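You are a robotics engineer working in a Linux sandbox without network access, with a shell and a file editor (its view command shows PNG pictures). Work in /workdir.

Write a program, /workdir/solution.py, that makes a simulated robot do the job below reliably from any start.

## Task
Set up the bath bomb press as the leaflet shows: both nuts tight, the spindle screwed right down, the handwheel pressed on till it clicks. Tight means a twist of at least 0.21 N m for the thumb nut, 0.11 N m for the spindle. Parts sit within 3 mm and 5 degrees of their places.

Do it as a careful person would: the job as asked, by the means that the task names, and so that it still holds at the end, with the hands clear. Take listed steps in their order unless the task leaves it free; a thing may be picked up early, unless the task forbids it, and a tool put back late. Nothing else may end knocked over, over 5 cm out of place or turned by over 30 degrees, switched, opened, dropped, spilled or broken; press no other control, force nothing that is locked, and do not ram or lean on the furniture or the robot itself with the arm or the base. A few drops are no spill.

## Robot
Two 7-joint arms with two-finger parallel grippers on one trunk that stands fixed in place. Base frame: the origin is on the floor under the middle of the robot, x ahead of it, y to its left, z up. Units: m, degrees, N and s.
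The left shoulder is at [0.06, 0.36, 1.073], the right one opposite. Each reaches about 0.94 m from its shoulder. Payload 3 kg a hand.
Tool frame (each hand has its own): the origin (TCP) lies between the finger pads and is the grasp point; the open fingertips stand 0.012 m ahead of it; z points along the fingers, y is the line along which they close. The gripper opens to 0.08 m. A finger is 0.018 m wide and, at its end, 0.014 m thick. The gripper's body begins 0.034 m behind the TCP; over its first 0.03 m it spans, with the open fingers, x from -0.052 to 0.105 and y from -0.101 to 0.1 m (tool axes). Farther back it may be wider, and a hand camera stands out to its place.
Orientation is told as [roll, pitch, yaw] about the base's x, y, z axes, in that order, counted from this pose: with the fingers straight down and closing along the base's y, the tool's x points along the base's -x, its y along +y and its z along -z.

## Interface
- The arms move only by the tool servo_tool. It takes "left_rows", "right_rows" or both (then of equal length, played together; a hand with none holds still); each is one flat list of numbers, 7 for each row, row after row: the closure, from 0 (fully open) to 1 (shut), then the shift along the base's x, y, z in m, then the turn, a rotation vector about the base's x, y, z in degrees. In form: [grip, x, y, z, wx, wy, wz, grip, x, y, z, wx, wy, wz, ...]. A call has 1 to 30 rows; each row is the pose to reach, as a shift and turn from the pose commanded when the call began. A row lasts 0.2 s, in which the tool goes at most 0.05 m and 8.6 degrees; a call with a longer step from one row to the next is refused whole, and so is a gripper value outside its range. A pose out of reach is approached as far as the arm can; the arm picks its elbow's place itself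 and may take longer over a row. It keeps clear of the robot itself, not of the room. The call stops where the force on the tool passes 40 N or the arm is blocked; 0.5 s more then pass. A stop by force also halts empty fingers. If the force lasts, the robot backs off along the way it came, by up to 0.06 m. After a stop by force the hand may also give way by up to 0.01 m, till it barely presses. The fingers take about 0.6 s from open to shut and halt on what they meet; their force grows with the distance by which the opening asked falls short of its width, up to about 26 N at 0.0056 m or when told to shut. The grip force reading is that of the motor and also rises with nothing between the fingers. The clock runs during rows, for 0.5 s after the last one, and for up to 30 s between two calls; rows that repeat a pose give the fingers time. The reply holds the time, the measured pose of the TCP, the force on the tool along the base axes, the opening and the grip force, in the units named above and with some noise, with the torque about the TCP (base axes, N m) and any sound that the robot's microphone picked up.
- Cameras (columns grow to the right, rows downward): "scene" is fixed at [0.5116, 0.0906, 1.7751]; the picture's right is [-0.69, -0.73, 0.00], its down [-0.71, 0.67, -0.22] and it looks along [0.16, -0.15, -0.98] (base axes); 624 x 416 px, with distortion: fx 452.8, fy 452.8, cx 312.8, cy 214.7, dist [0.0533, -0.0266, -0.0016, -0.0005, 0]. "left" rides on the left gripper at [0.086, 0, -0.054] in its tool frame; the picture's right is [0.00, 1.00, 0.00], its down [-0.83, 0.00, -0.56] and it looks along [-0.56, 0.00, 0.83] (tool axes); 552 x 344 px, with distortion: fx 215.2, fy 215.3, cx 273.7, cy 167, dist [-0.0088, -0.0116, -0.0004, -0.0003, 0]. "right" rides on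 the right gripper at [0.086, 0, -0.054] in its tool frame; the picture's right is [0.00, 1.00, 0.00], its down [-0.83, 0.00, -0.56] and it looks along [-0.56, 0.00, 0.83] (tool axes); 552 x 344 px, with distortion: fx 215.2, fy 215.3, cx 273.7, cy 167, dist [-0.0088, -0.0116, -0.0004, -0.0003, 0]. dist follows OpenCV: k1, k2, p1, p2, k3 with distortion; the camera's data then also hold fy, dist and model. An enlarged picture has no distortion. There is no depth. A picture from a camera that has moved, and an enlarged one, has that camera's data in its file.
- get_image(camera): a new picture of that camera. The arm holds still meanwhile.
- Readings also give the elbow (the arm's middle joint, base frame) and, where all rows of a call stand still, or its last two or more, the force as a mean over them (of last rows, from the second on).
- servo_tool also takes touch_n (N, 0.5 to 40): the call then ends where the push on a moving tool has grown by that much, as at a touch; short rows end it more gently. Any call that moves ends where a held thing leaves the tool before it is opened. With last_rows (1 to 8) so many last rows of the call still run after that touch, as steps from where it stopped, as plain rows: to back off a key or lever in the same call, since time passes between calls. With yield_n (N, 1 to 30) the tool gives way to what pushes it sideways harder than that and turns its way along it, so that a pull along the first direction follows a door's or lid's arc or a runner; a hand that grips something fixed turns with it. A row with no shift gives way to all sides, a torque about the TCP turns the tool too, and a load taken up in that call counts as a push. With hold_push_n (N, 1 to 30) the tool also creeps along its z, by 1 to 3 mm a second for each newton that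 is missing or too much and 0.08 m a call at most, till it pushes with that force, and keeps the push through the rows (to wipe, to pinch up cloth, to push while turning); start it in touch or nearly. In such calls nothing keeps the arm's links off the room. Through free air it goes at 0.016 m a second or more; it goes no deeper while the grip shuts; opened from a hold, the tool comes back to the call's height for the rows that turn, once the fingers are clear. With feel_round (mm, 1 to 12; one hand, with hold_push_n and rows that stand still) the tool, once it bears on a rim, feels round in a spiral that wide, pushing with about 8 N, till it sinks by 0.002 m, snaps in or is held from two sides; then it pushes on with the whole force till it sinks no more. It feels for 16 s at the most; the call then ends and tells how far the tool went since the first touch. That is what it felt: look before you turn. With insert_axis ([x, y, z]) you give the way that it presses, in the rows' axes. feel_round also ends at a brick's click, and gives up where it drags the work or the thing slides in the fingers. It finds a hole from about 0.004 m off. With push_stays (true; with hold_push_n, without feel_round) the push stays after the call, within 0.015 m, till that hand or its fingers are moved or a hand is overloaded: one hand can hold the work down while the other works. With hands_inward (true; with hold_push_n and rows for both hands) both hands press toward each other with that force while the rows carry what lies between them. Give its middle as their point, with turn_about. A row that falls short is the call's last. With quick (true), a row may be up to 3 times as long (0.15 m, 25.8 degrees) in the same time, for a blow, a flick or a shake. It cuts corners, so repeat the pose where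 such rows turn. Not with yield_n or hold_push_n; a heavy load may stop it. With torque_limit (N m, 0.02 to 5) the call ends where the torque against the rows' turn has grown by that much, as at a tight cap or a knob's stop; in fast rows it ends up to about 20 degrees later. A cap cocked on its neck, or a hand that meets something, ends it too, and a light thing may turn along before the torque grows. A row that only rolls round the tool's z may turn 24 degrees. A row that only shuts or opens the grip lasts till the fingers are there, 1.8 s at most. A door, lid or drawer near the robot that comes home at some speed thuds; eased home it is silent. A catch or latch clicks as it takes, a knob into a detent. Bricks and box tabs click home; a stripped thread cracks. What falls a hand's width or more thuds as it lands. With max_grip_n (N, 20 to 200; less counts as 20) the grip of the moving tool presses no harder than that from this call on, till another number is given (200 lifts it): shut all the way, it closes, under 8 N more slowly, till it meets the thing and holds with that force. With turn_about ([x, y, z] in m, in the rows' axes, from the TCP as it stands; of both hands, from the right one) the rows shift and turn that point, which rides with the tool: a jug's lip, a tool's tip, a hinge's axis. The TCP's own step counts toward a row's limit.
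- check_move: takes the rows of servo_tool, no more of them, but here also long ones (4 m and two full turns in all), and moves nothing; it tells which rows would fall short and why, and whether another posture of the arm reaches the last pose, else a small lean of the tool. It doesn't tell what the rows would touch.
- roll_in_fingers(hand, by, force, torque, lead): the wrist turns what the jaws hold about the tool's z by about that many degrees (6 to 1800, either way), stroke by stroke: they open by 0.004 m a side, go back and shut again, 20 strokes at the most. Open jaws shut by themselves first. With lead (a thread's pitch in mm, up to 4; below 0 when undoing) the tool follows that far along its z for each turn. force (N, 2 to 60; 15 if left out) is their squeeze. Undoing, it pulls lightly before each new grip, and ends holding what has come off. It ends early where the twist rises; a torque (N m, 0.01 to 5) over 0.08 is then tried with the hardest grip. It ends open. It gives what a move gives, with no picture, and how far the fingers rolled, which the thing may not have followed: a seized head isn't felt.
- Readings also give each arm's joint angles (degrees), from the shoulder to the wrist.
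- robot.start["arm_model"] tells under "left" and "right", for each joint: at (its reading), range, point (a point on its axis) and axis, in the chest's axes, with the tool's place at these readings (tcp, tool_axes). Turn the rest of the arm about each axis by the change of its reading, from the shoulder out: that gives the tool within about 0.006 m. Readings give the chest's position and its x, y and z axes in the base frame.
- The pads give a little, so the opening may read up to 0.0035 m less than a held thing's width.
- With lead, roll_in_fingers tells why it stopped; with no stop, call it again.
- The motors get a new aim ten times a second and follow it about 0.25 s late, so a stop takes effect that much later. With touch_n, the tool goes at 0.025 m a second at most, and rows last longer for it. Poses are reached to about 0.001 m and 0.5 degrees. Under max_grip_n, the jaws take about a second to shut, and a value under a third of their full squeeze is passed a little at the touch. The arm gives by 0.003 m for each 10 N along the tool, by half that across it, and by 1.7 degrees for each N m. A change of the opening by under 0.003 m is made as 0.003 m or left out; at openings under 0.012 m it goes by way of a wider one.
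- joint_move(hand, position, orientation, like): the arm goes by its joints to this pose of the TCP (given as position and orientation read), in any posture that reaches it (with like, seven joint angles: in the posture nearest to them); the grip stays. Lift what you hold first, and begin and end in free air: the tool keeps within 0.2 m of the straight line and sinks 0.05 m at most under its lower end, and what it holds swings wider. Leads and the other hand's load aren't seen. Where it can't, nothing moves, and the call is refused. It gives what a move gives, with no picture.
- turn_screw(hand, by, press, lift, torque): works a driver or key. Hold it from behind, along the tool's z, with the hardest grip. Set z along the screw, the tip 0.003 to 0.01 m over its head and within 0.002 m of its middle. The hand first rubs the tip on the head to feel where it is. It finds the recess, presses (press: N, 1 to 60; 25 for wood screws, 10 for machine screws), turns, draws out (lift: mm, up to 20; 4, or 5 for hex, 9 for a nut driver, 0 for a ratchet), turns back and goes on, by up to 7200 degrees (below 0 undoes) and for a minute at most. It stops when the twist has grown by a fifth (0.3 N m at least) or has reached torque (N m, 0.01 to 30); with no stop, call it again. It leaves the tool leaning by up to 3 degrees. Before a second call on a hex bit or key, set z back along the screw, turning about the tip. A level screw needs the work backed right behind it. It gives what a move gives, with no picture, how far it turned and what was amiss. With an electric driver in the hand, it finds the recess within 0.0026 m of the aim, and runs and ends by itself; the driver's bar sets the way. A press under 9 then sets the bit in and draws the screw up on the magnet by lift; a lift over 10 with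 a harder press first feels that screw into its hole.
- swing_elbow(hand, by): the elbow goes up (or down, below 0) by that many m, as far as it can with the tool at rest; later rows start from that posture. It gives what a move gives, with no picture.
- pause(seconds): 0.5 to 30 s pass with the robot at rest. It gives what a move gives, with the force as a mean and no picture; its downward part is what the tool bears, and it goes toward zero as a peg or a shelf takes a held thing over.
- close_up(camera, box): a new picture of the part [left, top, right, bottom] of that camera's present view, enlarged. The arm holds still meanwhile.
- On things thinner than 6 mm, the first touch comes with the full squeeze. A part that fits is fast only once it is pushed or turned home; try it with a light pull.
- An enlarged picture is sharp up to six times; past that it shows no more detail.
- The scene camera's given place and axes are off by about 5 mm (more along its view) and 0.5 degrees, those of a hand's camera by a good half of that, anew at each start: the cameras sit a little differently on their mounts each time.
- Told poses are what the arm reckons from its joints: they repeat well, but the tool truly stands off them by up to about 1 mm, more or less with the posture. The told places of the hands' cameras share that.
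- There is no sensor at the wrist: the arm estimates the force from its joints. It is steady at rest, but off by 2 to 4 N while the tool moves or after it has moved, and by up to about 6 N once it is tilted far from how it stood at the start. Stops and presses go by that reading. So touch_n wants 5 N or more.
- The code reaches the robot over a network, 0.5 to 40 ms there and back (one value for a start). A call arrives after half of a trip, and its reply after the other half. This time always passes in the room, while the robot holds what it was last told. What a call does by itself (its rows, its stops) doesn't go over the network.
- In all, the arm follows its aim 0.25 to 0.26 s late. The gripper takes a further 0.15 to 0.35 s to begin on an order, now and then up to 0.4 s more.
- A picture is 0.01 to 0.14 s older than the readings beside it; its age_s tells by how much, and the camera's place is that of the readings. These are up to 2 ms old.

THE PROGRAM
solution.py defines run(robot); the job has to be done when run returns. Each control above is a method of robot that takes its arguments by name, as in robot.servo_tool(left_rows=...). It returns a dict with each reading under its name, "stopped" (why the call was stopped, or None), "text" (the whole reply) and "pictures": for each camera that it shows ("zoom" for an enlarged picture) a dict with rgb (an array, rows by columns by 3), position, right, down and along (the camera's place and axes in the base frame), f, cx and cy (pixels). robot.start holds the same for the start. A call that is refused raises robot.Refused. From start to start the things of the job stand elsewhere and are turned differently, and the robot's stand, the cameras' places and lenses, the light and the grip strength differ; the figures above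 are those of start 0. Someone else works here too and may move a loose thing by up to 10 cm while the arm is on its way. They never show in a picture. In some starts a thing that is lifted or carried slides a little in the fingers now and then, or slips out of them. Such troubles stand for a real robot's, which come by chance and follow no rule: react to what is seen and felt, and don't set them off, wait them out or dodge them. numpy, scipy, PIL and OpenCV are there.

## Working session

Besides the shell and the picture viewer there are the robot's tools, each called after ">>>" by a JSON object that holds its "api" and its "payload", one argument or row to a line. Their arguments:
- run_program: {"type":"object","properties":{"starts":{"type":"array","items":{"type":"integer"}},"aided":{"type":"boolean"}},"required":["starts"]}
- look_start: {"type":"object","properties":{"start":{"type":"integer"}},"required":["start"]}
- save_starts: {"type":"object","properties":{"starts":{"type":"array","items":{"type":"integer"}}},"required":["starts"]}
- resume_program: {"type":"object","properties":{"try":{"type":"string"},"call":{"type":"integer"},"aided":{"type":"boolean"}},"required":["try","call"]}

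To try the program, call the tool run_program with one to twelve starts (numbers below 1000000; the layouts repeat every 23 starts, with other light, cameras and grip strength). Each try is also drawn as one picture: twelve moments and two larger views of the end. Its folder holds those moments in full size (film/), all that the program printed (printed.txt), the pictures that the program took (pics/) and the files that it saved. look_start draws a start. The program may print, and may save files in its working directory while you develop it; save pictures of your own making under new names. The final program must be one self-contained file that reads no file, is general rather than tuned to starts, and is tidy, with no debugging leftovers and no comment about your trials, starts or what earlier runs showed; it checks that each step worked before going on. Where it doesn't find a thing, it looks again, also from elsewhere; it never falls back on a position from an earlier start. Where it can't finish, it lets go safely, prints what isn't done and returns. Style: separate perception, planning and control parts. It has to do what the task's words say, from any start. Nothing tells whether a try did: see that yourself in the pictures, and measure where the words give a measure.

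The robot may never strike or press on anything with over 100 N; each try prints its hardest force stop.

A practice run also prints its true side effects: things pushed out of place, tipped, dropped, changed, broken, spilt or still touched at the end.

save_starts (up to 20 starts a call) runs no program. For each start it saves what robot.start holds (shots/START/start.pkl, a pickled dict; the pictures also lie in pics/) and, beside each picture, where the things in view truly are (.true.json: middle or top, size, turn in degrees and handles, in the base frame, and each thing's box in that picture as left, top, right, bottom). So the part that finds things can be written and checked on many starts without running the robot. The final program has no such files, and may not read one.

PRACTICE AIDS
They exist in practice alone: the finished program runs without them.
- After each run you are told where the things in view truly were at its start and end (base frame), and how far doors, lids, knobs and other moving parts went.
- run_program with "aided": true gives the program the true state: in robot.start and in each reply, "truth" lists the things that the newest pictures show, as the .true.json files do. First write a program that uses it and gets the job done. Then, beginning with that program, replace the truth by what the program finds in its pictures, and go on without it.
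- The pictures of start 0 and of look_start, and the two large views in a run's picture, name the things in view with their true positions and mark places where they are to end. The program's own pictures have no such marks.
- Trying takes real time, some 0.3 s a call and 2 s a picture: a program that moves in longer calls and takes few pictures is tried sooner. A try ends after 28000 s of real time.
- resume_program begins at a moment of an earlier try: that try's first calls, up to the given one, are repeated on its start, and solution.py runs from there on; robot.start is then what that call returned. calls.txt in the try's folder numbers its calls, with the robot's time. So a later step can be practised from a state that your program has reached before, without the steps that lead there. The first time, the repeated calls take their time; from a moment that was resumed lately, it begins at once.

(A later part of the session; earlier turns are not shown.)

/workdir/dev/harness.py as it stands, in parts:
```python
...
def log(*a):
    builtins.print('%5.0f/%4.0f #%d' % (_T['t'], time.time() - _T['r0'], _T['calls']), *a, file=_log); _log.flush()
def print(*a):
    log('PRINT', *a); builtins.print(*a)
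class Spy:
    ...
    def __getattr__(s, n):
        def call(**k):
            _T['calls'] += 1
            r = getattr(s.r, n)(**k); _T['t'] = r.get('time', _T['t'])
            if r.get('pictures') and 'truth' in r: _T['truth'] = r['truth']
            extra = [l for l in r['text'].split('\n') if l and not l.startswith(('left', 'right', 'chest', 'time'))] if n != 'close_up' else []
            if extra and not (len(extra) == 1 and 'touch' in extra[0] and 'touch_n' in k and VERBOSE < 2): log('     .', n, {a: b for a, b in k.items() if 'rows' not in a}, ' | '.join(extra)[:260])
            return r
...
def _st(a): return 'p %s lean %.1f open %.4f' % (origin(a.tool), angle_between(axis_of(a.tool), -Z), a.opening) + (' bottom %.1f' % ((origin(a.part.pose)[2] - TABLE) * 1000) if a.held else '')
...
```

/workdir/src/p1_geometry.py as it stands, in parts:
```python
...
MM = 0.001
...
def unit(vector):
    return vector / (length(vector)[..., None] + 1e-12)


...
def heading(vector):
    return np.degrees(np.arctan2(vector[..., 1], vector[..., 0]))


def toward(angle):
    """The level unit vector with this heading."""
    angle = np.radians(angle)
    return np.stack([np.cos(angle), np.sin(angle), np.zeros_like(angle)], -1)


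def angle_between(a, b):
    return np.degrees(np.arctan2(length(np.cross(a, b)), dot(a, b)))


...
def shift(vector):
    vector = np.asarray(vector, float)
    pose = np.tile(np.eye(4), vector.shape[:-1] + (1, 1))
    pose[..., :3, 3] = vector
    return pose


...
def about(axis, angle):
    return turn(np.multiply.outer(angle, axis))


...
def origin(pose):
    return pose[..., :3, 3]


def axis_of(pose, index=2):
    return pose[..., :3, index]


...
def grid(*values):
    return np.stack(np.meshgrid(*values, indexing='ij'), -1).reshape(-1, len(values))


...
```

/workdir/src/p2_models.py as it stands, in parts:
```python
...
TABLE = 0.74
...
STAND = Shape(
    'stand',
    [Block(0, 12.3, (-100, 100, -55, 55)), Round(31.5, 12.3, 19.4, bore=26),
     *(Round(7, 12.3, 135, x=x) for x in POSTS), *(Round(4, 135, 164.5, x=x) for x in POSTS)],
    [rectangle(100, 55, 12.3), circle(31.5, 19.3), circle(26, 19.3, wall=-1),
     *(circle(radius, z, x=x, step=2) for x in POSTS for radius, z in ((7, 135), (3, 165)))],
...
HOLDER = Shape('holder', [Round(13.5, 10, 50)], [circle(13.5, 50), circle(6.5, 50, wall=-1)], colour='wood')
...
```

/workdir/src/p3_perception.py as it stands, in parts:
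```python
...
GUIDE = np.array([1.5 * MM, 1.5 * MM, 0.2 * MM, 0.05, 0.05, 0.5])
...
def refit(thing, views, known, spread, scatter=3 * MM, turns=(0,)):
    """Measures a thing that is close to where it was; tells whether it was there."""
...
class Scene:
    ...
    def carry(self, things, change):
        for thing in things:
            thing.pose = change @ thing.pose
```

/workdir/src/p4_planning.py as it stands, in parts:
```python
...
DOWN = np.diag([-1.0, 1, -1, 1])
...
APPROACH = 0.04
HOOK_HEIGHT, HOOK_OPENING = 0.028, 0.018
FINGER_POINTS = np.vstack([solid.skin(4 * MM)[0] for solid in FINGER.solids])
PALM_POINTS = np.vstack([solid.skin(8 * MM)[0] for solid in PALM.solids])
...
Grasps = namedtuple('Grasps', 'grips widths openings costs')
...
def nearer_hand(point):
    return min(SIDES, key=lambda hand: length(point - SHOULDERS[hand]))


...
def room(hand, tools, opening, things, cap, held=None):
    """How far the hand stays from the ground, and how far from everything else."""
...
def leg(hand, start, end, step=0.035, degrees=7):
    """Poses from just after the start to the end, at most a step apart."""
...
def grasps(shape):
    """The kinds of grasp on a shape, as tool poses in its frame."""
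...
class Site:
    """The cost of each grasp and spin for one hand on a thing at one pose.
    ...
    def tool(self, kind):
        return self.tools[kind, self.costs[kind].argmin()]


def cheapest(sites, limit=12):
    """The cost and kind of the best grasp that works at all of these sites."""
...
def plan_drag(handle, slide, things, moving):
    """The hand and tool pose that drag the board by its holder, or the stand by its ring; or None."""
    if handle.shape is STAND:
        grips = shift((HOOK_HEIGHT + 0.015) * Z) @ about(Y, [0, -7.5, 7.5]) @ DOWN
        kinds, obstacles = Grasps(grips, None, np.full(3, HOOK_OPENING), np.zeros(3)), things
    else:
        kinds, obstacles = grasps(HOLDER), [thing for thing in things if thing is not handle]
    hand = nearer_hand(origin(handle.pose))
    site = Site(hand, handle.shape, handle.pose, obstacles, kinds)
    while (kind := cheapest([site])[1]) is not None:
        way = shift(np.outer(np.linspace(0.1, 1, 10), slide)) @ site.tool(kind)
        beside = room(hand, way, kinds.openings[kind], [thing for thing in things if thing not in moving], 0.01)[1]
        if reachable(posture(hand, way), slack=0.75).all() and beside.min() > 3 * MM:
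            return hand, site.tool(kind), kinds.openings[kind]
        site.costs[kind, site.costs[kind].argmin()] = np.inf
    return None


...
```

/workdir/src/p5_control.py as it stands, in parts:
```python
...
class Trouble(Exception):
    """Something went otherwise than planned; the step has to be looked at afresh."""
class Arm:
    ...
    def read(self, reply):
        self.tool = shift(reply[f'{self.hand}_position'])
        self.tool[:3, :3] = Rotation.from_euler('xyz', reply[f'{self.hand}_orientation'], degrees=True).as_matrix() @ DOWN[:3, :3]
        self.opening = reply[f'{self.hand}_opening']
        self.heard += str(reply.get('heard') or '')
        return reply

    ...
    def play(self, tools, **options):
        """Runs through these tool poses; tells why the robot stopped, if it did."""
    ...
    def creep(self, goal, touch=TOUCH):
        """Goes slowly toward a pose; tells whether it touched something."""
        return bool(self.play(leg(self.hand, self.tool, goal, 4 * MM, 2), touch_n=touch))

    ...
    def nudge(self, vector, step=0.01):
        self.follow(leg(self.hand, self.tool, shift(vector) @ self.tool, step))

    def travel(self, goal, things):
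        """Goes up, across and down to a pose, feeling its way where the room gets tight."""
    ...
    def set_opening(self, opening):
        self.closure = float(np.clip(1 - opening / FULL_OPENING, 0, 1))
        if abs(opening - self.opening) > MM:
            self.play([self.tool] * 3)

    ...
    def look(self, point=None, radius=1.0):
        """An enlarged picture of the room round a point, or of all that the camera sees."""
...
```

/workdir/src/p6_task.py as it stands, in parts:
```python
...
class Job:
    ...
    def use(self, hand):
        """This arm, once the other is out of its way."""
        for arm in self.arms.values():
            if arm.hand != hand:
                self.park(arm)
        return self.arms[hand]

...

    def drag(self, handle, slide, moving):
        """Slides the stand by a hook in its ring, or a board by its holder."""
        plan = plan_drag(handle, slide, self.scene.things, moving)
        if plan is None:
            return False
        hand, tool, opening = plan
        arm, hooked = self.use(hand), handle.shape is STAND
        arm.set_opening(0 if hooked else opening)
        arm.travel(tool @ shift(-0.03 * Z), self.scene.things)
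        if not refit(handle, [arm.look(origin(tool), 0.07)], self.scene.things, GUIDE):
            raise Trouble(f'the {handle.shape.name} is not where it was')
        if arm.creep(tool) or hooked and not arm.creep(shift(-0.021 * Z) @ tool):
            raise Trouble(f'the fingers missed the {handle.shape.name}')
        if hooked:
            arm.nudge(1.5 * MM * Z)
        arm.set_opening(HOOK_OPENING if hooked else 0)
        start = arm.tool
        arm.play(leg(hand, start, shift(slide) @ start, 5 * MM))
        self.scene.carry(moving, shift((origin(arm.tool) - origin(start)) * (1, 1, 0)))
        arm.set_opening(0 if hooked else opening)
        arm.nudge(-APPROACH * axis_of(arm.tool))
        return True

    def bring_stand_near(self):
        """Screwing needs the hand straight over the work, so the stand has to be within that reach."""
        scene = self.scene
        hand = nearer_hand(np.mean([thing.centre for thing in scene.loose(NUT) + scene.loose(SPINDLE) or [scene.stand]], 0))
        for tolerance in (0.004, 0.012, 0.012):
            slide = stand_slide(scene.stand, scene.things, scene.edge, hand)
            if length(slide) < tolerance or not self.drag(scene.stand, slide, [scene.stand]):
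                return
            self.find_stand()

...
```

```bash
cd /workdir && ls runs | tail -5; ls runs/018_start4 runs/018_start4/film | head -120; ./last 220 | cut -c1-230
```

```text
014_start9
015_start9
016_start9
017_start9
018_start4
runs/018_start4:
calls.txt
film
film.png
log.txt
o001_findstand.jpg
o002_findboard.jpg
o003_findboard.jpg
o004_findleaflet.jpg
o005_survey.jpg
o006_refitboard.jpg
o007_refitboard.jpg
o008_refitholder.jpg
o009_findcup.jpg
o010_findplunger.jpg
o011_findcrossbar.jpg
o012_findthumbnut.jpg
o013_findthumbnut.jpg
o014_findhandwheel.jpg
o015_findsleeve.jpg
o016_findspindle.jpg
o017_refitstand.jpg
o018_refitstand.jpg
o019_findstand.jpg
o020_refitstand.jpg
o021_refitstand.jpg
o022_findcup.jpg
o023_pick.jpg
o024_refitstand.jpg
o025_findcup.jpg
o026_findcup.jpg
o027_pick.jpg
o028_gaugecup.jpg
o029_findcup.jpg
o030_pick.jpg
o031_gaugecup.jpg
o032_refitstand.jpg
pics
printed.txt
solution.py
state_0.pkl
state_s.pkl

runs/018_start4/film:
00_0s.png
01_19s.png
02_48s.png
03_70s.png
04_86s.png
05_108s.png
06_137s.png
07_162s.png
08_196s.png
09_234s.png
10_296s.png
11_329s.png
018_start4
   19/  16 #14    find  stand [ 0.7835 -0.021   0.8224] t0 ERR [-0.5 -0.   0.4] t0 e0.71 c0.68 n2724 o1
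   19/  17 #14    find  board [ 0.7575 -0.2737  0.745 ] t0 ERR [ -0.5   1.3 -20. ] t0 e0.72 c0.61 n683 o2
   19/  18 #14    find  board [0.7525 0.2703 0.7451] t0 ERR [ -5.5 545.3 -19.9] t0 e0.57 c0.63 n703 o3
   19/  20 #14    find  leaflet [ 1.0512 -0.0275  0.8725] t0 e0.65 c1.00 n450 o4
   19/  20 #14    edge [0.5475 0.     0.74  ] 0.0
   91/  71 #58    refine in survey stand [ 0.7838 -0.0213  0.8223] t0 ERR [-0.2 -0.3  0.3] t0 by [ 0.3 -0.2 -0.1] e0.61 c0.73 n465 o5 [array([ 1.35, -0.91,  1.55, -0.27, -0.06,  0.19]), array([-1.31,  0.74, -0.5 , -0.01,
   91/  71 #58    refit True board [ 0.7582 -0.2742  0.7448] t0 ERR [   3.2 -543.2   -0.2] t0 e0.73 c0.61 n354 o6
   91/  71 #58    refit True board [0.755  0.2699 0.7449] t0 ERR [-0.   0.9 -0.1] t0 e0.64 c0.65 n354 o7
   91/  71 #58    refit True holder [ 0.8381 -0.2195  0.7696] t0 e0.79 c0.84 n153 o8
   91/  72 #58    find  cup [0.6445 0.3262 0.7645] t1 ERR [-0.5  0.2 -1.5] t0 e0.77 c0.68 n464 o9
   91/  73 #58    find  plunger [0.8235 0.1794 0.7859] t0 ERR [ 0.5  0.4 -1.1] t0 e0.73 c0.76 n524 o10
   91/  74 #58    find  crossbar [ 0.7582 -0.2745  0.767 ] t1 ERR [ 0.2  0.5 -1. ] t0 e0.85 c0.48 n621 o11
   91/  74 #58    find  thumb nut [ 0.6019 -0.2959  0.7455] t2 ERR [-0.1  0.1 -1.5] t0 e0.78 c0.85 n247 o12
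   91/  75 #58    find  thumb nut [ 0.6305 -0.2219  0.7513] t58 ERR [-0.5  0.1 -1.7] t55 e0.75 c0.69 n250 o13
   91/  76 #58    find  handwheel [ 0.8382 -0.3293  0.7615] t2 ERR [ 0.2  0.7 -1.5] t0 e0.84 c0.87 n190 o14
   91/  78 #58    find  sleeve [0.7528 0.3756 0.7777] t0 ERR [-0.2  0.6 -1.3] t0 e0.74 c1.00 n537 o15
   91/  79 #58    find  spindle [ 0.8659 -0.2056  0.7609] t88 ERR [-0.1  1.4 -3.1] t90 e0.58 c1.00 n296 o16
   91/  79 #58 DONE s
   91/  79 #58   stand_slide [-0.1   -0.015  0.   ]
  115/  93 #65    refit True stand [ 0.7837 -0.0215  0.8224] t0 ERR [-0.3 -0.5  0.4] t0 e0.78 c0.76 n244 o17
  119/  96 #67      . servo_tool {'touch_n': 9} stopped in row 6 (right hand): the force on the tool changed by as much as was asked; the commanded pose now lies on the row's line, as far along as the tool got
  119/  96 #67     creep touched True p [ 0.7839 -0.0214  0.7673] lean 7.5 open 0.0000 short [-0.1  0.2 -5.3]
  138/ 116 #78    refit False stand [ 0.6867 -0.036   0.8224] t0 ERR [-56.3  52.    0.4] t0 e0.12 c0.36 n870 o18
  150/ 126 #86    find  stand [ 0.7433 -0.088   0.822 ] t0 ERR [ 0.3 -0.   0. ] t0 e0.85 c0.73 n1222 o19
  150/ 126 #86   stand_slide [-0.045  0.     0.   ]
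  160/ 133 #91    refit True stand [ 0.7427 -0.0883  0.8222] t0 ERR [-0.3 -0.3  0.2] t0 e0.74 c0.87 n254 o20
  164/ 136 #93      . servo_tool {'touch_n': 9} stopped in row 6 (right hand): the force on the tool changed by as much as was asked; the commanded pose now lies on the row's line, as far along as the tool got
  164/ 136 #93     creep touched True p [ 0.7434 -0.0875  0.7663] lean 0.1 open 0.0000 short [-0.1 -0.5 -4.5]
  180/ 148 #104    refit True stand [ 0.7037 -0.0897  0.822 ] t0 ERR [-0.3  0.3 -0. ] t0 e0.80 c0.73 n877 o21
  180/ 148 #104   stand_slide [-0.01  0.    0.  ]
  180/ 148 #104 DONE 0
  193/ 157 #111    find  cup [0.6446 0.3261 0.7659] t0 ERR [-0.4  0.1 -0.1] t0 e0.80 c0.79 n348 o22
  193/ 158 #111   plan cup left cost 1.0 lean 7 w51/61 final True
  204/ 165 #116    refine in pick cup [0.6445 0.3261 0.7659] t0 ERR [-0.5  0.1 -0.1] t0 by [-0.1  0.  -0. ] e0.69 c0.98 n173 o23 
  209/ 169 #118     take p [0.6447 0.3266 0.7754] lean 7.4 open 0.0504 bottom 10.4
  210/ 172 #119      . servo_tool {} stopped in row 6 (left hand): the held thing left the tool; the commanded pose is now the measured one
  210/ 172 #119 PRINT Trouble: the left arm stopped: stopped in row 6 (left hand): the held thing left the tool; the commanded pose is now the measured one.
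  228/ 183 #130    refit True stand [ 0.7041 -0.0896  0.8218] t0 ERR [ 0.1  0.4 -0.2] t0 e0.81 c0.69 n835 o24
  252/ 199 #143    find  cup [0.6204 0.3271 0.7615] t20 ERR [-0.6  1.1 -0.5] t15 e0.63 c0.72 n525 o25
  259/ 204 #148    find  cup [0.6204 0.3267 0.7616] t15 ERR [-0.6  0.7 -0.4] t15 e0.77 c0.84 n349 o26
  259/ 206 #148   plan cup left cost 0.3 lean 7 w51/61 final False
  268/ 212 #153    refine in pick cup [0.6205 0.3266 0.7616] t15 ERR [-0.5  0.6 -0.4] t15 by [ 0.1 -0.1  0.1] e0.78 c0.96 n165 o27 
  273/ 216 #155     take p [0.6184 0.3264 0.7677] lean 7.0 open 0.0511 bottom 6.7
  274/ 218 #157    gauge cup [0.6209 0.3261 0.811 ] t16 ERR [ 0.9  0.1 -1. ] t15 e0.75 c0.69 n169 slid [-0.7 -0.7  0.3] [-0.  -0.3 -0. ] o28
  280/ 225 #160      . servo_tool {'touch_n': 7} stopped in row 9 (left hand): the force on the tool changed by as much as was asked; the commanded pose now lies on the row's line, as far along as the tool got
  280/ 225 #160     creep touched True p [0.6822 0.2039 0.7721] lean 22.4 open 0.0511 bottom 9.6 short [ -1.    0.  -42.1]
  290/ 232 #167    find  cup [0.6825 0.2038 0.7656] t0 ERR [-0.5  0.8 -0.4] t0 e0.76 c0.76 n346 o29
  290/ 233 #167   plan cup left cost 0.9 lean 8 w51/61 final True
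  297/ 237 #170    refine in pick cup [0.6825 0.2036 0.7656] t0 ERR [-0.5  0.6 -0.4] t0 by [-0.1 -0.2 -0. ] e0.70 c0.94 n173 o30 
  301/ 240 #172     take p [0.682  0.2042 0.7747] lean 7.7 open 0.0504 bottom 10.1
  303/ 243 #174    gauge cup [0.6826 0.2029 0.8151] t0 ERR [ 0.6 -0.1 -0.9] t0 e0.79 c0.85 n173 slid [-0.9 -0.3  0.6] [ 0.  0. -0.] o31
  305/ 245 #175      . servo_tool {} heard: thud | stopped in row 7 (left hand): the held thing left the tool; the commanded pose is now the measured one
  305/ 245 #175 PRINT Trouble: the cup slipped out of the fingers.
  321/ 255 #185    refit True stand [ 0.7039 -0.0895  0.8219] t0 ERR [-0.1  0.5 -0.1] t0 e0.81 c0.75 n832 o32
  329/ 259 #188 PRINT Not done: cup in the ring, sleeve over the cup, plunger in the sleeve, crossbar on the posts.
```

```bash
cd /workdir && sed -n 55,135p runs/018_start4/calls.txt | cut -c1-260; ls runs/018_start4/pics | head -80
```

```text
55 86.3 s close_up
56 90.5 s servo_tool
57 91.3 s swing_elbow
58 91.3 s close_up
59 102.5 s servo_tool
60 104.2 s servo_tool
61 108.2 s servo_tool
62 109.0 s swing_elbow
63 110.1 s servo_tool
64 114.9 s servo_tool
65 114.9 s close_up
66 117.2 s servo_tool
67 119.1 s servo_tool
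68 119.8 s servo_tool
69 121.4 s servo_tool
70 126.1 s servo_tool
71 127.6 s servo_tool
72 129.1 s servo_tool
73 130.9 s servo_tool
74 132.7 s servo_tool
75 132.7 s close_up
76 137.0 s servo_tool
77 137.8 s swing_elbow
78 137.9 s close_up
79 139.7 s servo_tool
80 139.7 s close_up
81 143.9 s servo_tool
82 144.7 s swing_elbow
83 144.7 s close_up
84 148.7 s servo_tool
85 149.5 s swing_elbow
86 149.5 s close_up
87 152.4 s servo_tool
88 157.4 s servo_tool
89 158.2 s swing_elbow
90 160.1 s servo_tool
91 160.1 s close_up
92 162.4 s servo_tool
93 164.4 s servo_tool
94 165.1 s servo_tool
95 166.4 s servo_tool
96 168.8 s servo_tool
97 170.3 s servo_tool
98 171.6 s servo_tool
99 173.3 s servo_tool
100 175.2 s servo_tool
101 175.2 s close_up
102 179.3 s servo_tool
103 180.2 s swing_elbow
104 180.2 s close_up
105 183.9 s servo_tool
106 184.8 s swing_elbow
107 187.6 s servo_tool
108 187.6 s close_up
109 191.8 s servo_tool
110 193.0 s swing_elbow
111 193.0 s close_up
112 195.6 s servo_tool
113 200.9 s servo_tool
114 203.2 s servo_tool
115 204.3 s swing_elbow
116 204.3 s close_up
117 207.1 s servo_tool
118 208.6 s servo_tool
119 210.3 s servo_tool
120 211.4 s pause
121 212.5 s servo_tool
122 213.5 s pause
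123 218.2 s servo_tool
124 219.1 s swing_elbow
125 222.4 s servo_tool
126 223.2 s swing_elbow
127 223.3 s close_up
128 227.4 s servo_tool
129 228.2 s swing_elbow
130 228.3 s close_up
131 233.9 s servo_tool
132 234.9 s servo_tool
133 235.7 s swing_elbow
134 237.5 s servo_tool
135 241.1 s servo_tool
000_left.json
000_left.png
000_right.json
000_right.png
000_scene.json
000_scene.png
003_zoom.json
003_zoom.png
006_zoom.json
006_zoom.png
008_zoom.json
008_zoom.png
012_zoom.json
012_zoom.png
014_zoom.json
014_zoom.png
017_zoom.json
017_zoom.png
021_zoom.json
021_zoom.png
023_zoom.json
023_zoom.png
027_zoom.json
027_zoom.png
032_zoom.json
032_zoom.png
035_zoom.json
035_zoom.png
039_zoom.json
039_zoom.png
043_zoom.json
043_zoom.png
049_zoom.json
049_zoom.png
052_zoom.json
052_zoom.png
055_zoom.json
055_zoom.png
060_zoom.json
060_zoom.png
064_zoom.json
064_zoom.png
068_zoom.json
068_zoom.png
072_zoom.json
072_zoom.png
082_zoom.json
082_zoom.png
094_zoom.json
094_zoom.png
098_zoom.json
098_zoom.png
100_zoom.json
100_zoom.png
104_zoom.json
104_zoom.png
107_zoom.json
107_zoom.png
113_zoom.json
113_zoom.png
125_zoom.json
125_zoom.png
128_zoom.json
128_zoom.png
133_zoom.json
133_zoom.png
136_zoom.json
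136_zoom.png
142_zoom.json
142_zoom.png
155_zoom.json
155_zoom.png
158_zoom.json
158_zoom.png
166_zoom.json
166_zoom.png
170_zoom.json
170_zoom.png
173_zoom.json
173_zoom.png
```

View /workdir/runs/018_start4/film.png

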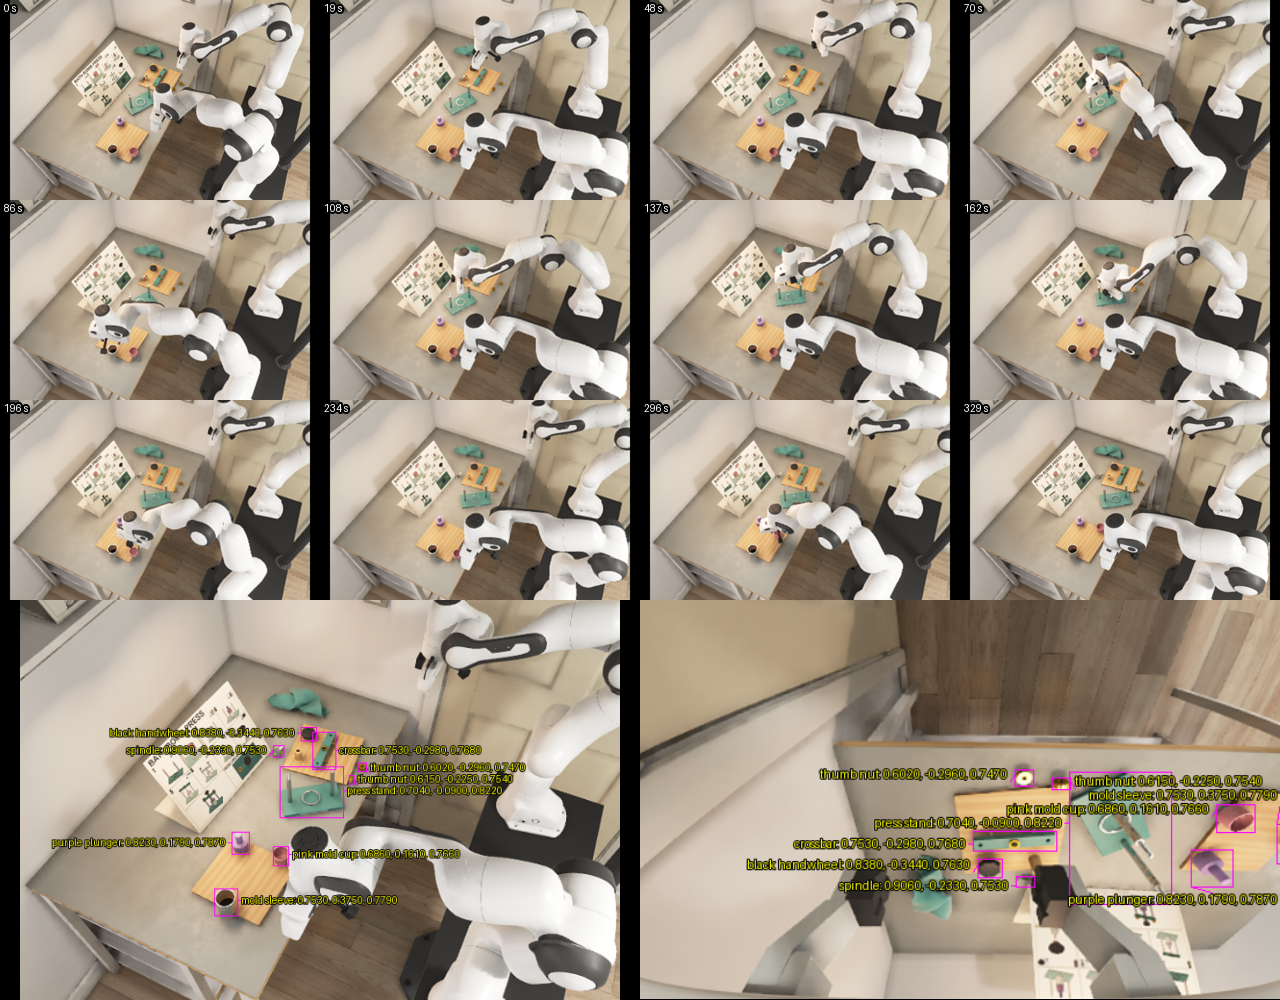

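```bash
cd /workdir && cp solution.py /tmp/keep.py && cat > solution.py <<'E'
import numpy as np
from scipy.spatial.transform import Rotation
def run(robot):
    def show(r,tag):
        im=robot.get_image(camera='right')
        t=[x for x in im['truth'] if 'stand' in x['name']]
        print(tag,r['right_position'],r['right_orientation'],r['right_wrist_force'],r['right_opening'],r['stopped'],[(x['centre'],x.get('turn'),x.get('tilt')) for x in t])
    show(robot.start,'start')
    print(robot.start['right_joint angles'])
    for k in range(5):
        rows=[]
        for i in range(1,5): rows+=[1-0.018/0.08,-0.005*i,-0.00075*i,0,0,0,0]
        r=robot.servo_tool(right_rows=rows); show(r,k)
E
```

```text
(no output)
```

>>> {"api": "resume_program", "payload": {
  "try": "018_start4",
  "call": 69,
  "aided": true
}}

```text
start 4: the program ran to its end; ended at 128 s after 11 calls; force stops 0; side effects: press base is still touched; picture: runs/019_start4/film.png
truly, at the start (base frame, m): press stand middle [0.784, -0.021, 0.822], turned 60.0 degrees; pink mold cup middle [0.645, 0.326, 0.766], turned 113.0 degrees; mold sleeve middle [0.753, 0.375, 0.779], turned -126.0 degrees; purple plunger middle [0.823, 0.179, 0.787], turned -38.0 degrees; crossbar middle [0.758, -0.275, 0.768], turned -90.0 degrees; thumb nut middle [0.631, -0.222, 0.753], turned -34.0 degrees; thumb nut middle [0.602, -0.296, 0.747], turned -167.0 degrees; spindle middle [0.866, -0.207, 0.764], turned -128.0 degrees; black handwheel middle [0.838, -0.33, 0.763], turned -90.0 degrees; parts board middle [0.758, -0.275, 0.765], turned -90.0 degrees; parts board middle [0.755, 0.269, 0.745], turned -93.0 degrees
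truly, at the end (base frame, m): press stand middle [0.755, -0.092, 0.825], turned 27.0 degrees; pink mold cup middle [0.645, 0.326, 0.766], turned 113.0 degrees; mold sleeve middle [0.753, 0.375, 0.779], turned -126.0 degrees; purple plunger middle [0.823, 0.179, 0.787], turned -38.0 degrees; crossbar middle [0.753, -0.294, 0.768], turned -85.0 degrees; thumb nut middle [0.618, -0.224, 0.754], turned -84.0 degrees; thumb nut middle [0.602, -0.296, 0.747], turned -167.0 degrees; spindle middle [0.903, -0.231, 0.753], turned 157.0 degrees; black handwheel middle [0.838, -0.342, 0.763], turned -84.0 degrees; parts board middle [0.753, -0.296, 0.765], turned -84.0 degrees; parts board middle [0.755, 0.269, 0.745], turned -93.0 degrees; bath bomb press leaflet middle [1.049, -0.028, 0.873], turned -95.0 degrees
start [0.7839, -0.0213, 0.7687] [0.2, -7.6, 30.2] [1.0, 0.4, 0.3] 0.018 None [([0.784, -0.021, 0.822], None, 0)]
[24.1, 67.6, 1.4, 57.7, -0.5, 47.1, -5.4]
0 [0.7659, -0.0243, 0.7699] [-0.3, -6.7, 30.5] [10.2, 2.9, -0.9] 0.0169 None [([0.771, -0.022, 0.822], None, 0)]
1 [0.7455, -0.0262, 0.7708] [-0.6, -6.2, 30.8] [9.0, 4.7, 1.4] 0.0169 None [([0.75, -0.023, 0.822], None, 0)]
2 [0.7252, -0.0287, 0.7739] [-0.1, -5.0, 31.5] [9.4, 4.8, 5.3] 0.018 None [([0.748, -0.038, 0.822], None, 0)]
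3 [0.706, -0.0336, 0.7729] [0.2, -4.9, 31.9] [11.8, 2.0, 4.1] 0.018 None [([0.757, -0.07, 0.822], None, 0)]
4 [0.6864, -0.0349, 0.7732] [-0.1, -5.1, 32.3] [12.8, 6.0, 5.3] 0.018 None [([0.755, -0.092, 0.825], None, 2)]
```

```bash
cd /workdir && cat > solution.py <<'E'
import numpy as np
def run(robot):
    def show(r,tag):
        im=robot.get_image(camera='right')
        t=[x for x in im['truth'] if 'stand' in x['name']]
        print(tag,r['right_position'],r['right_orientation'],r['right_wrist_force'],r['right_opening'],r['stopped'],[(x['centre'],[v for k,v in x.items() if 'turn' in k or 'yaw' in k]) for x in t])
    def drag(op,sign,tag,**k):
        c=1-op/0.08
        r=robot.servo_tool(right_rows=[c,0,0,0,0,0,0]*5,**k); show(r,tag+' pre')
        for n in range(2):
            rows=[]
            for i in range(1,11): rows+=[c,sign*0.005*i,sign*0.00075*i,0,0,0,0]
            r=robot.servo_tool(right_rows=rows,**k); show(r,tag)
    push=dict(hold_push_n=8,insert_axis=[0,0,-1])
    drag(0.018,-1,'A',**push)
    drag(0.018,1,'Aback',**push)
    drag(0.03,-1,'C',**push)
    drag(0.03,1,'Bback')
    drag(0.03,-1,'B')
E
```

```text
(no output)
```

>>> {"api": "resume_program", "payload": {
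  "try": "018_start4",
  "call": 69,
  "aided": true
}}

```text
start 4: the program ran to its end; ended at 162 s after 30 calls; force stops 7, the hardest at 40 N; side effects: press base is still touched; picture: runs/020_start4/film.png
truly, at the start (base frame, m): press stand middle [0.784, -0.021, 0.822], turned 60.0 degrees; pink mold cup middle [0.645, 0.326, 0.766], turned 113.0 degrees; mold sleeve middle [0.753, 0.375, 0.779], turned -126.0 degrees; purple plunger middle [0.823, 0.179, 0.787], turned -38.0 degrees; crossbar middle [0.758, -0.275, 0.768], turned -90.0 degrees; thumb nut middle [0.631, -0.222, 0.753], turned -34.0 degrees; thumb nut middle [0.602, -0.296, 0.747], turned -167.0 degrees; spindle middle [0.866, -0.207, 0.764], turned -128.0 degrees; black handwheel middle [0.838, -0.33, 0.763], turned -90.0 degrees; parts board middle [0.758, -0.275, 0.765], turned -90.0 degrees; parts board middle [0.755, 0.269, 0.745], turned -93.0 degrees
truly, at the end (base frame, m): press stand middle [0.569, -0.052, 0.823], turned 62.0 degrees; pink mold cup middle [0.645, 0.326, 0.766], turned 113.0 degrees; mold sleeve middle [0.753, 0.375, 0.779], turned -126.0 degrees; purple plunger middle [0.823, 0.179, 0.787], turned -38.0 degrees; crossbar middle [0.758, -0.275, 0.768], turned -90.0 degrees; thumb nut middle [0.631, -0.222, 0.753], turned -34.0 degrees; thumb nut middle [0.602, -0.296, 0.747], turned -167.0 degrees; spindle middle [0.866, -0.207, 0.764], turned -128.0 degrees; black handwheel middle [0.838, -0.33, 0.763], turned -90.0 degrees; parts board middle [0.758, -0.275, 0.765], turned -90.0 degrees; parts board middle [0.755, 0.269, 0.745], turned -93.0 degrees
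the stop); the commanded pose is now the measured one [([0.763, -0.023, 0.822], [62.0])]
A [0.7422, -0.0279, 0.7673] [-0.2, -6.3, 30.5] [-0.2, 0.0, 0.7] 0.0166 stopped in row 7 (right hand): the force on the tool passed its limit at 40 N (the readings are from after the stop); the commanded pose is now the measured one [([0.747, -0.025, 0.822], [62.0])]
Aback pre [0.7426, -0.0277, 0.7673] [-0.1, -6.6, 30.6] [-2.3, -1.5, 8.1] 0.0169 None [([0.747, -0.025, 0.822], [62.0])]
Aback [0.7451, -0.027, 0.7673] [0.1, -6.3, 30.7] [0.7, 0.6, 1.1] 0.018 stopped in row 3 (right hand): the force on the tool passed its limit at 40 N (the readings are from after the stop); the commanded pose is now the measured one [([0.747, -0.025, 0.822], [62.0])]
Aback [0.749, -0.0243, 0.7672] [0.0, -6.0, 30.6] [-0.1, 0.2, 0.2] 0.0176 stopped in row 3 (right hand): the force on the tool passed its limit at 40 N (the readings are from after the stop); the commanded pose is now the measured one [([0.747, -0.025, 0.822], [62.0])]
C pre [0.749, -0.0243, 0.7671] [0.0, -6.0, 30.6] [-3.4, -1.4, 2.3] 0.0176 None [([0.747, -0.025, 0.822], [62.0])]
C [0.7074, -0.0313, 0.7674] [0.1, -7.3, 30.2] [16.9, 3.0, 8.8] 0.0202 None [([0.709, -0.031, 0.822], [63.0])]
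C [0.6645, -0.0375, 0.7672] [0.1, -7.6, 30.0] [-2.5, -0.8, 1.4] 0.0202 stopped in row 10 (right hand): the force on the tool passed its limit at 40 N (the readings are from after the stop); the commanded pose is now the measured one [([0.666, -0.037, 0.822], [63.0])]
Bback pre [0.6645, -0.0375, 0.7672] [0.1, -7.6, 30.0] [-2.7, -1.2, 1.8] 0.0202 None [([0.666, -0.037, 0.822], [63.0])]
Bback [0.6674, -0.0369, 0.7673] [0.1, -7.1, 29.8] [1.4, 0.2, 1.7] 0.0202 stopped in row 3 (right hand): the force on the tool passed its limit at 40 N (the readings are from after the stop); the commanded pose is now the measured one [([0.669, -0.036, 0.822], [63.0])]
Bback [0.6681, -0.0367, 0.7675] [0.0, -7.0, 29.8] [0.5, -0.6, -0.5] 0.0202 stopped in row 3 (right hand): the force on the tool passed its limit at 40 N (the readings are from after the stop); the commanded pose is now the measured one [([0.669, -0.036, 0.822], [63.0])]
B pre [0.6681, -0.0367, 0.7675] [0.0, -7.0, 29.8] [0.8, -0.5, -0.8] 0.0202 None [([0.669, -0.036, 0.822], [63.0])]
B [0.6232, -0.0442, 0.7687] [0.0, -7.7, 29.7] [12.2, 3.6, -0.5] 0.0202 None [([0.625, -0.044, 0.822], [63.0])]
B [0.5733, -0.052, 0.7687] [-0.3, -7.7, 30.0] [11.8, -0.1, 1.6] 0.0202 None [([0.569, -0.052, 0.823], [62.0])]
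```

```bash
cd /workdir && cat > solution.py <<'E'
import numpy as np
def run(robot):
    def show(r,tag):
        im=robot.get_image(camera='right')
        t=[x for x in im['truth'] if 'stand' in x['name']]
        print(tag,r['right_position'],r['right_orientation'],r['right_wrist_force'],r['right_opening'],(r['stopped'] or '')[:16],[(x['centre'],[v for k,v in x.items() if 'turn' in k or 'yaw' in k]) for x in t])
    c=1-0.035/0.08
    r=robot.servo_tool(right_rows=[c,0,0,0,0,0,0]*5); show(r,'pre')
    def drag(dx,dy,n=20):
        rows=[]
        for i in range(1,n+1): rows+=[c,dx*i/n,dy*i/n,0,0,0,0]
        r=robot.servo_tool(right_rows=rows); show(r,(dx,dy))
    drag(-.1,-.015); drag(0,0.04,8); drag(0,-.04,8); drag(.1,.015); drag(-.1,-.015,10)
E
```

```text
(no output)
```

>>> {"api": "resume_program", "payload": {
  "try": "018_start4",
  "call": 69,
  "aided": true
}}

```text
start 4: the program ran to its end; ended at 137 s after 12 calls; force stops 4, the hardest at 81 N; side effects: none; picture: runs/021_start4/film.png
truly, at the start (base frame, m): press stand middle [0.784, -0.021, 0.822], turned 60.0 degrees; pink mold cup middle [0.645, 0.326, 0.766], turned 113.0 degrees; mold sleeve middle [0.753, 0.375, 0.779], turned -126.0 degrees; purple plunger middle [0.823, 0.179, 0.787], turned -38.0 degrees; crossbar middle [0.758, -0.275, 0.768], turned -90.0 degrees; thumb nut middle [0.631, -0.222, 0.753], turned -34.0 degrees; thumb nut middle [0.602, -0.296, 0.747], turned -167.0 degrees; spindle middle [0.866, -0.207, 0.764], turned -128.0 degrees; black handwheel middle [0.838, -0.33, 0.763], turned -90.0 degrees; parts board middle [0.758, -0.275, 0.765], turned -90.0 degrees; parts board middle [0.755, 0.269, 0.745], turned -93.0 degrees
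truly, at the end (base frame, m): press stand middle [0.684, -0.051, 0.822], turned 64.0 degrees; pink mold cup middle [0.645, 0.326, 0.766], turned 113.0 degrees; mold sleeve middle [0.753, 0.375, 0.779], turned -126.0 degrees; purple plunger middle [0.823, 0.179, 0.787], turned -38.0 degrees; crossbar middle [0.759, -0.278, 0.768], turned -89.0 degrees; thumb nut middle [0.631, -0.223, 0.753], turned -34.0 degrees; thumb nut middle [0.602, -0.296, 0.747], turned -167.0 degrees; spindle middle [0.86, -0.208, 0.764], turned 171.0 degrees; black handwheel middle [0.839, -0.332, 0.763], turned -89.0 degrees; parts board middle [0.759, -0.278, 0.765], turned -89.0 degrees; parts board middle [0.755, 0.269, 0.745], turned -93.0 degrees; bath bomb press leaflet middle [1.048, -0.028, 0.873], turned -95.0 degrees
pre [0.7838, -0.0214, 0.7687] [0.2, -7.6, 30.2] [0.3, 0.2, 0.4] 0.0191  [([0.784, -0.021, 0.822], [60.0])]
(-0.1, -0.015) [0.6886, -0.0358, 0.7714] [-0.1, -8.4, 30.1] [13.7, 4.2, -0.9] 0.0234  [([0.687, -0.037, 0.822], [64.0])]
(0, 0.04) [0.6876, -0.0339, 0.7715] [0.0, -8.2, 30.2] [1.8, 0.0, 0.3] 0.0234 stopped in row 4 [([0.686, -0.035, 0.822], [64.0])]
(0, -0.04) [0.686, -0.0511, 0.7737] [0.5, -8.5, 30.4] [2.1, -1.5, 0.3] 0.0353 stopped in row 7 [([0.684, -0.05, 0.822], [64.0])]
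(0.1, 0.015) [0.6894, -0.0486, 0.7739] [0.4, -8.9, 30.5] [2.7, -2.8, 2.5] 0.0248 stopped in row 3 [([0.684, -0.051, 0.822], [64.0])]
(-0.1, -0.015) [0.6849, -0.0494, 0.7735] [0.0, -9.2, 30.5] [0.2, -0.7, 2.4] 0.0356 stopped in row 2 [([0.684, -0.051, 0.822], [64.0])]
```

```bash
cd /workdir && cat > dev/x1.py <<'E'
def test(j):
    st=j.scene.stand; arm=j.arms['right']; j.use('right')
    def truth():
        im=j.robot.get_image(camera='right'); t=[x for x in im['truth'] if 'stand' in x['name']][0]
        return t['centre'],[v for k,v in t.items() if 'turn' in k or 'yaw' in k]
    for want in (15,105):
        grips=np.array([shift(MM*np.array([0,s*28,27.5+12]))@about(X,c)@about(Y,p)@DOWN for s in (-1,1) for c in (0,-4,4) for p in (0,-4,4)])
        site=Site('right',STAND,st.pose,j.scene.things,Grasps(grips,None,np.full(len(grips),0.02),np.zeros(len(grips))))
        site.costs+=6*(1-np.abs(axis_of(site.tools,1)@toward(want)))
        cost,kind=cheapest([site]); tool=site.tool(kind)
        log('plan',cost,origin(tool),'closing',heading(axis_of(tool,1)),'lean',angle_between(axis_of(tool),-Z),room('right',tool[None],0.02,j.scene.things,0.02))
        arm.set_opening(0.02); arm.travel(shift(0.015*Z)@tool,j.scene.things)
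        log(arm.creep(shift(-0.018*Z)@tool),_st(arm)); arm.nudge(MM*Z); arm.set_opening(0); log(_st(arm),truth())
        for d in ((-.05,-.0075),(-.05,-.0075),(0,.03),(0,-.03),(.05,0.0075),(.05,.0075)):
            s=arm.tool
            rows=[float(v) for i in range(1,11) for v in (1,d[0]*i/10,d[1]*i/10,0,0,0,0)]
            r=arm.read(j.robot.servo_tool(right_rows=rows)); log(d,_st(arm),r['right_orientation'],r['right_wrist_force'],truth())
            if r['stopped']: break
        arm.set_opening(0.02); arm.nudge(0.04*Z); c,y=truth(); st.pose=shift([c[0],c[1],TABLE])@about(Z,y[0])
    raise SystemExit
test(j)
E
./build RESUME=/workdir/runs/018_start4/state_s.pkl EXTRA=dev/x1.py
```

```text
(no output)
```

>>> {"api": "resume_program", "payload": {
  "try": "018_start4",
  "call": 58,
  "aided": true
}}

```text
start 4: the program ran to its end; ended at 154 s after 43 calls; force stops 2, the hardest at 40 N; side effects: none; picture: runs/022_start4/film.png
truly, at the start (base frame, m): press stand middle [0.784, -0.021, 0.822], turned 60.0 degrees; pink mold cup middle [0.645, 0.326, 0.766], turned 113.0 degrees; mold sleeve middle [0.753, 0.375, 0.779], turned -126.0 degrees; purple plunger middle [0.823, 0.179, 0.787], turned -38.0 degrees; crossbar middle [0.758, -0.275, 0.768], turned -90.0 degrees; thumb nut middle [0.631, -0.222, 0.753], turned -34.0 degrees; thumb nut middle [0.602, -0.296, 0.747], turned -167.0 degrees; spindle middle [0.866, -0.207, 0.764], turned -128.0 degrees; black handwheel middle [0.838, -0.33, 0.763], turned -90.0 degrees; parts board middle [0.758, -0.275, 0.765], turned -90.0 degrees; parts board middle [0.755, 0.269, 0.745], turned -93.0 degrees
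truly, at the end (base frame, m): press stand middle [0.608, -0.042, 0.822], turned 64.0 degrees; pink mold cup middle [0.645, 0.326, 0.766], turned 113.0 degrees; mold sleeve middle [0.753, 0.375, 0.779], turned -126.0 degrees; purple plunger middle [0.823, 0.179, 0.787], turned -38.0 degrees; crossbar middle [0.758, -0.275, 0.768], turned -90.0 degrees; thumb nut middle [0.631, -0.222, 0.753], turned -34.0 degrees; thumb nut middle [0.602, -0.296, 0.747], turned -167.0 degrees; spindle middle [0.866, -0.207, 0.764], turned -128.0 degrees; black handwheel middle [0.838, -0.33, 0.763], turned -90.0 degrees; parts board middle [0.758, -0.275, 0.765], turned -90.0 degrees; parts board middle [0.755, 0.269, 0.745], turned -93.0 degrees
```

```bash
cd /workdir && ./last 220
```

```text
022_start4
   95/  58 #59 plan 2.639166953935042 [ 0.7614 -0.0043  0.7795] closing 142.8532951273106 lean 5.658621012946099 (array([0.02]), array([0.0088]))
  110/  68 #65      . servo_tool {'touch_n': 9} stopped in row 9 (right hand): the force on the tool changed by as much as was asked; the commanded pose now lies on the row's line, as far along as the tool got
  110/  68 #65     creep touched True p [ 0.762  -0.0042  0.7686] lean 5.6 open 0.0198 short [-0.6 -0.1 -7.1]
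  110/  68 #65 True p [ 0.762  -0.0042  0.7686] lean 5.6 open 0.0198
  112/  71 #68      . get_image {'camera': 'right'} taken
  112/  71 #68 p [ 0.761  -0.0042  0.7693] lean 5.5 open 0.0065 ([0.784, -0.021, 0.822], [60.0])
  115/  74 #70      . get_image {'camera': 'right'} taken
  115/  74 #70 (-0.05, -0.0075) p [ 0.7142 -0.0127  0.7682] lean 5.8 open 0.0068 [-3.9, -4.3, 53.5] [10.8, 2.4, -1.0] ([0.738, -0.028, 0.822], [62.0])
  118/  77 #72      . get_image {'camera': 'right'} taken
  118/  77 #72 (-0.05, -0.0075) p [ 0.664  -0.0196  0.7683] lean 5.8 open 0.0072 [-3.8, -4.4, 53.5] [10.0, 2.6, -2.2] ([0.688, -0.035, 0.822], [61.0])
  120/  81 #74      . get_image {'camera': 'right'} taken
  120/  81 #74 (0, 0.03) p [0.6629 0.0033 0.768 ] lean 5.2 open 0.0065 [-3.7, -3.6, 52.1] [-1.3, -13.6, 1.4] ([0.686, -0.014, 0.822], [61.0])
  122/  84 #76      . get_image {'camera': 'right'} taken
  122/  84 #76 (0, -0.03) p [ 0.6594 -0.0132  0.7679] lean 5.5 open 0.0065 [-3.3, -4.4, 53.5] [-1.1, 11.5, -0.5] ([0.683, -0.029, 0.822], [64.0])
  124/  87 #77      . servo_tool {} stops so far: 1, the hardest at 40 N | stopped in row 8 (right hand): the force on the tool passed its limit at 40 N (the readings are from after the stop); the commanded pose is now t
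  124/  87 #78      . get_image {'camera': 'right'} taken
  124/  87 #78 (0.05, 0.0075) p [ 0.6835 -0.0133  0.7675] lean 4.1 open 0.0072 [-2.4, -3.3, 52.1] [2.3, 0.0, -1.5] ([0.704, -0.032, 0.822], [64.0])
  126/  89 #79      . servo_tool {} stops so far: 1, the hardest at 40 N
  128/  90 #80      . servo_tool {} stops so far: 1, the hardest at 40 N
  128/  90 #81      . get_image {'camera': 'right'} taken
  128/  90 #81 plan 0.9452095017320881 [ 0.6854 -0.011   0.7795] closing 131.5 lean 3.999999999999999 (array([0.02]), array([0.0073]))
  129/  91 #82      . servo_tool {} stops so far: 1, the hardest at 40 N
  134/  94 #83      . servo_tool {'touch_n': 9} stops so far: 1, the hardest at 40 N
  137/  96 #84      . servo_tool {'touch_n': 9} stops so far: 1, the hardest at 40 N | stopped in row 9 (right hand): the force on the tool changed by as much as was asked; the commanded pose now lies on the row's line, 
  137/  96 #84     creep touched True p [ 0.6852 -0.0112  0.7669] lean 3.9 open 0.0202 short [ 0.2  0.2 -5.4]
  137/  96 #84 True p [ 0.6852 -0.0112  0.7669] lean 3.9 open 0.0202
  138/  97 #85      . servo_tool {} stops so far: 1, the hardest at 40 N
  139/  98 #86      . servo_tool {} stops so far: 1, the hardest at 40 N
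  139/  98 #87      . get_image {'camera': 'right'} taken
  139/  98 #87 p [ 0.6849 -0.0109  0.7678] lean 3.5 open 0.0065 ([0.704, -0.032, 0.822], [64.0])
  142/ 101 #88      . servo_tool {} stops so far: 1, the hardest at 40 N
  142/ 102 #89      . get_image {'camera': 'right'} taken
  142/ 102 #89 (-0.05, -0.0075) p [ 0.6383 -0.019   0.7668] lean 4.1 open 0.0065 [0.0, -4.1, 41.9] [8.7, 1.0, -0.2] ([0.658, -0.039, 0.822], [63.0])
  144/ 105 #90      . servo_tool {} stops so far: 1, the hardest at 40 N
  144/ 105 #91      . get_image {'camera': 'right'} taken
  144/ 105 #91 (-0.05, -0.0075) p [ 0.5892 -0.0265  0.7673] lean 4.1 open 0.0065 [-0.1, -4.1, 42.0] [10.4, 1.0, -0.6] ([0.609, -0.047, 0.822], [63.0])
  147/ 108 #92      . servo_tool {} stops so far: 1, the hardest at 40 N
  147/ 109 #93      . get_image {'camera': 'right'} taken
  147/ 109 #93 (0, 0.03) p [ 0.5866 -0.0025  0.7666] lean 3.1 open 0.0065 [-0.1, -3.1, 40.9] [0.5, -11.9, -0.5] ([0.605, -0.024, 0.823], [63.0])
  149/ 112 #94      . servo_tool {} stops so far: 1, the hardest at 40 N
  149/ 112 #95      . get_image {'camera': 'right'} taken
  149/ 112 #95 (0, -0.03) p [ 0.5837 -0.0207  0.7673] lean 3.9 open 0.0065 [0.1, -3.9, 42.3] [-1.8, 9.9, -0.1] ([0.603, -0.041, 0.822], [65.0])
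  151/ 114 #96      . servo_tool {} stops so far: 2, the hardest at 40 N | stopped in row 4 (right hand): the force on the tool passed its limit at 40 N (the readings are from after the stop); the commanded pose is now t
  151/ 114 #97      . get_image {'camera': 'right'} taken
  151/ 114 #97 (0.05, 0.0075) p [ 0.5889 -0.0213  0.7668] lean 3.0 open 0.0065 [0.0, -3.0, 41.2] [0.1, -3.1, -0.5] ([0.608, -0.042, 0.822], [64.0])
  152/ 116 #98      . servo_tool {} stops so far: 2, the hardest at 40 N
  154/ 117 #99      . servo_tool {} stops so far: 2, the hardest at 40 N
  154/ 117 #100      . get_image {'camera': 'right'} taken
  154/ 117 #100 Traceback (most recent call last):
  File "solution.py", line 1826, in run
    exec(EXTRA, globals(), locals())
    ~~~~^^^^^^^^^^^^^^^^^^^^^^^^^^^^
  File "<string>", line 21, in <module>
  File "<string>", line 20, in test
SystemExit
```

```bash
cd /workdir && python - <<'E'
import re
def sub(f,a,b):
    s=open(f).read(); assert s.count(a)==1,(f,a,s.count(a)); open(f,'w').write(s.replace(a,b))
p4,p5,p6='src/p4_planning.py','src/p5_control.py','src/p6_task.py'
sub(p4,"HOOK_HEIGHT, HOOK_OPENING = 0.028, 0.018\n","RING_PINCH, RING_HOVER, RING_OPENING = np.array([0, 0.028, 0.027]), 0.012, 0.02\n")
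sub(p4,'''    """The hand and tool pose that drag the board by its holder, or the stand by its ring; or None."""
    if handle.shape is STAND:
        grips = shift((HOOK_HEIGHT + 0.015) * Z) @ about(Y, [0, -7.5, 7.5]) @ DOWN
        kinds, obstacles = Grasps(grips, None, np.full(3, HOOK_OPENING), np.zeros(3)), things
    else:
        kinds, obstacles = grasps(HOLDER), [thing for thing in things if thing is not handle]
    hand = nearer_hand(origin(handle.pose))
    site = Site(hand, handle.shape, handle.pose, obstacles, kinds)
''','''    """The hand, tool pose and opening that drag a board by its holder, or the stand by its ring's wall; or None."""
    if handle.shape is STAND:
        side, cant, pitch = grid((-1, 1), (0, -4, 4), (0, -4, 4, -8, 8)).T
        grips = shift(np.outer(side, RING_PINCH * Y) + (RING_PINCH + RING_HOVER) * Z) @ about(X, cant) @ about(Y, pitch) @ DOWN
        kinds, obstacles = Grasps(grips, None, np.full(len(grips), RING_OPENING), (cant ** 2 + pitch ** 2) / 32), things
    else:
        kinds, obstacles = grasps(HOLDER), [thing for thing in things if thing is not handle]
    hand = nearer_hand(origin(handle.pose))
    site = Site(hand, handle.shape, handle.pose, obstacles, kinds)
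    site.costs += 1 - np.abs(axis_of(site.tools, 1) @ unit(slide))
''')
s=open(p6).read()
a=s.index("    def drag(self"); b=s.index("    def bring_stand_near")
s=s[:a]+'''    def drag(self, handle, slide, moving):
        """Slides the stand by the wall of its ring, or a board by its holder; tells whether there was a way."""
        plan = plan_drag(handle, slide, self.scene.things, moving)
        if plan is None:
            return False
        hand, tool, opening = plan
        arm = self.use(hand)
        arm.set_opening(opening)
        arm.travel(tool @ shift(-0.02 * Z), self.scene.things)
        if not refit(handle, [arm.look(origin(tool), 0.07)], self.scene.things, GUIDE):
            raise Trouble(f'the {handle.shape.name} is not where it was')
        if arm.creep(tool):
            raise Trouble(f'the fingers met something above the {handle.shape.name}')
        if handle.shape is STAND:
            arm.creep(shift(-(RING_HOVER + 4 * MM) * Z) @ tool)
            arm.nudge(1.5 * MM * Z)
        arm.set_opening(0)
        start = arm.tool
        if arm.opening > 4 * MM:
            arm.play(leg(hand, start, shift(slide + MM * Z) @ start, 5 * MM))
            self.scene.carry(moving, shift((origin(arm.tool) - origin(start)) * (1, 1, 0)))
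            arm.play([arm.tool])
        arm.set_opening(opening)
        arm.nudge(-APPROACH * axis_of(arm.tool))
        return True

'''+s[b:]
open(p6,'w').write(s)
sub('dev/harness.py',"if l and not l.startswith(('left', 'right', 'chest', 'time'))]","if l and not l.startswith(('left', 'right', 'chest', 'time', 'stops so far', 'taken'))]")
sub('dev/harness.py',"' | '.join(extra)[:260])","' | '.join(extra).replace('the commanded pose', 'cp').replace('the force on the tool', 'force')[:200])")
E
./build STOP=4 ATTEMPTS=3
```

```text
(no output)
```

```bash
cd /workdir && sed -i '/^            arm.play(\[arm.tool\])$/d' src/p6_task.py && ./build STOP=4 ATTEMPTS=3 && cat last
```

```text
#!/bin/bash
cd /workdir/runs; d=$(ls -d * | sort -n | tail -${2:-1} | head -1); echo $d; cat $d/log.txt | cut -c1-${1:-200}
```

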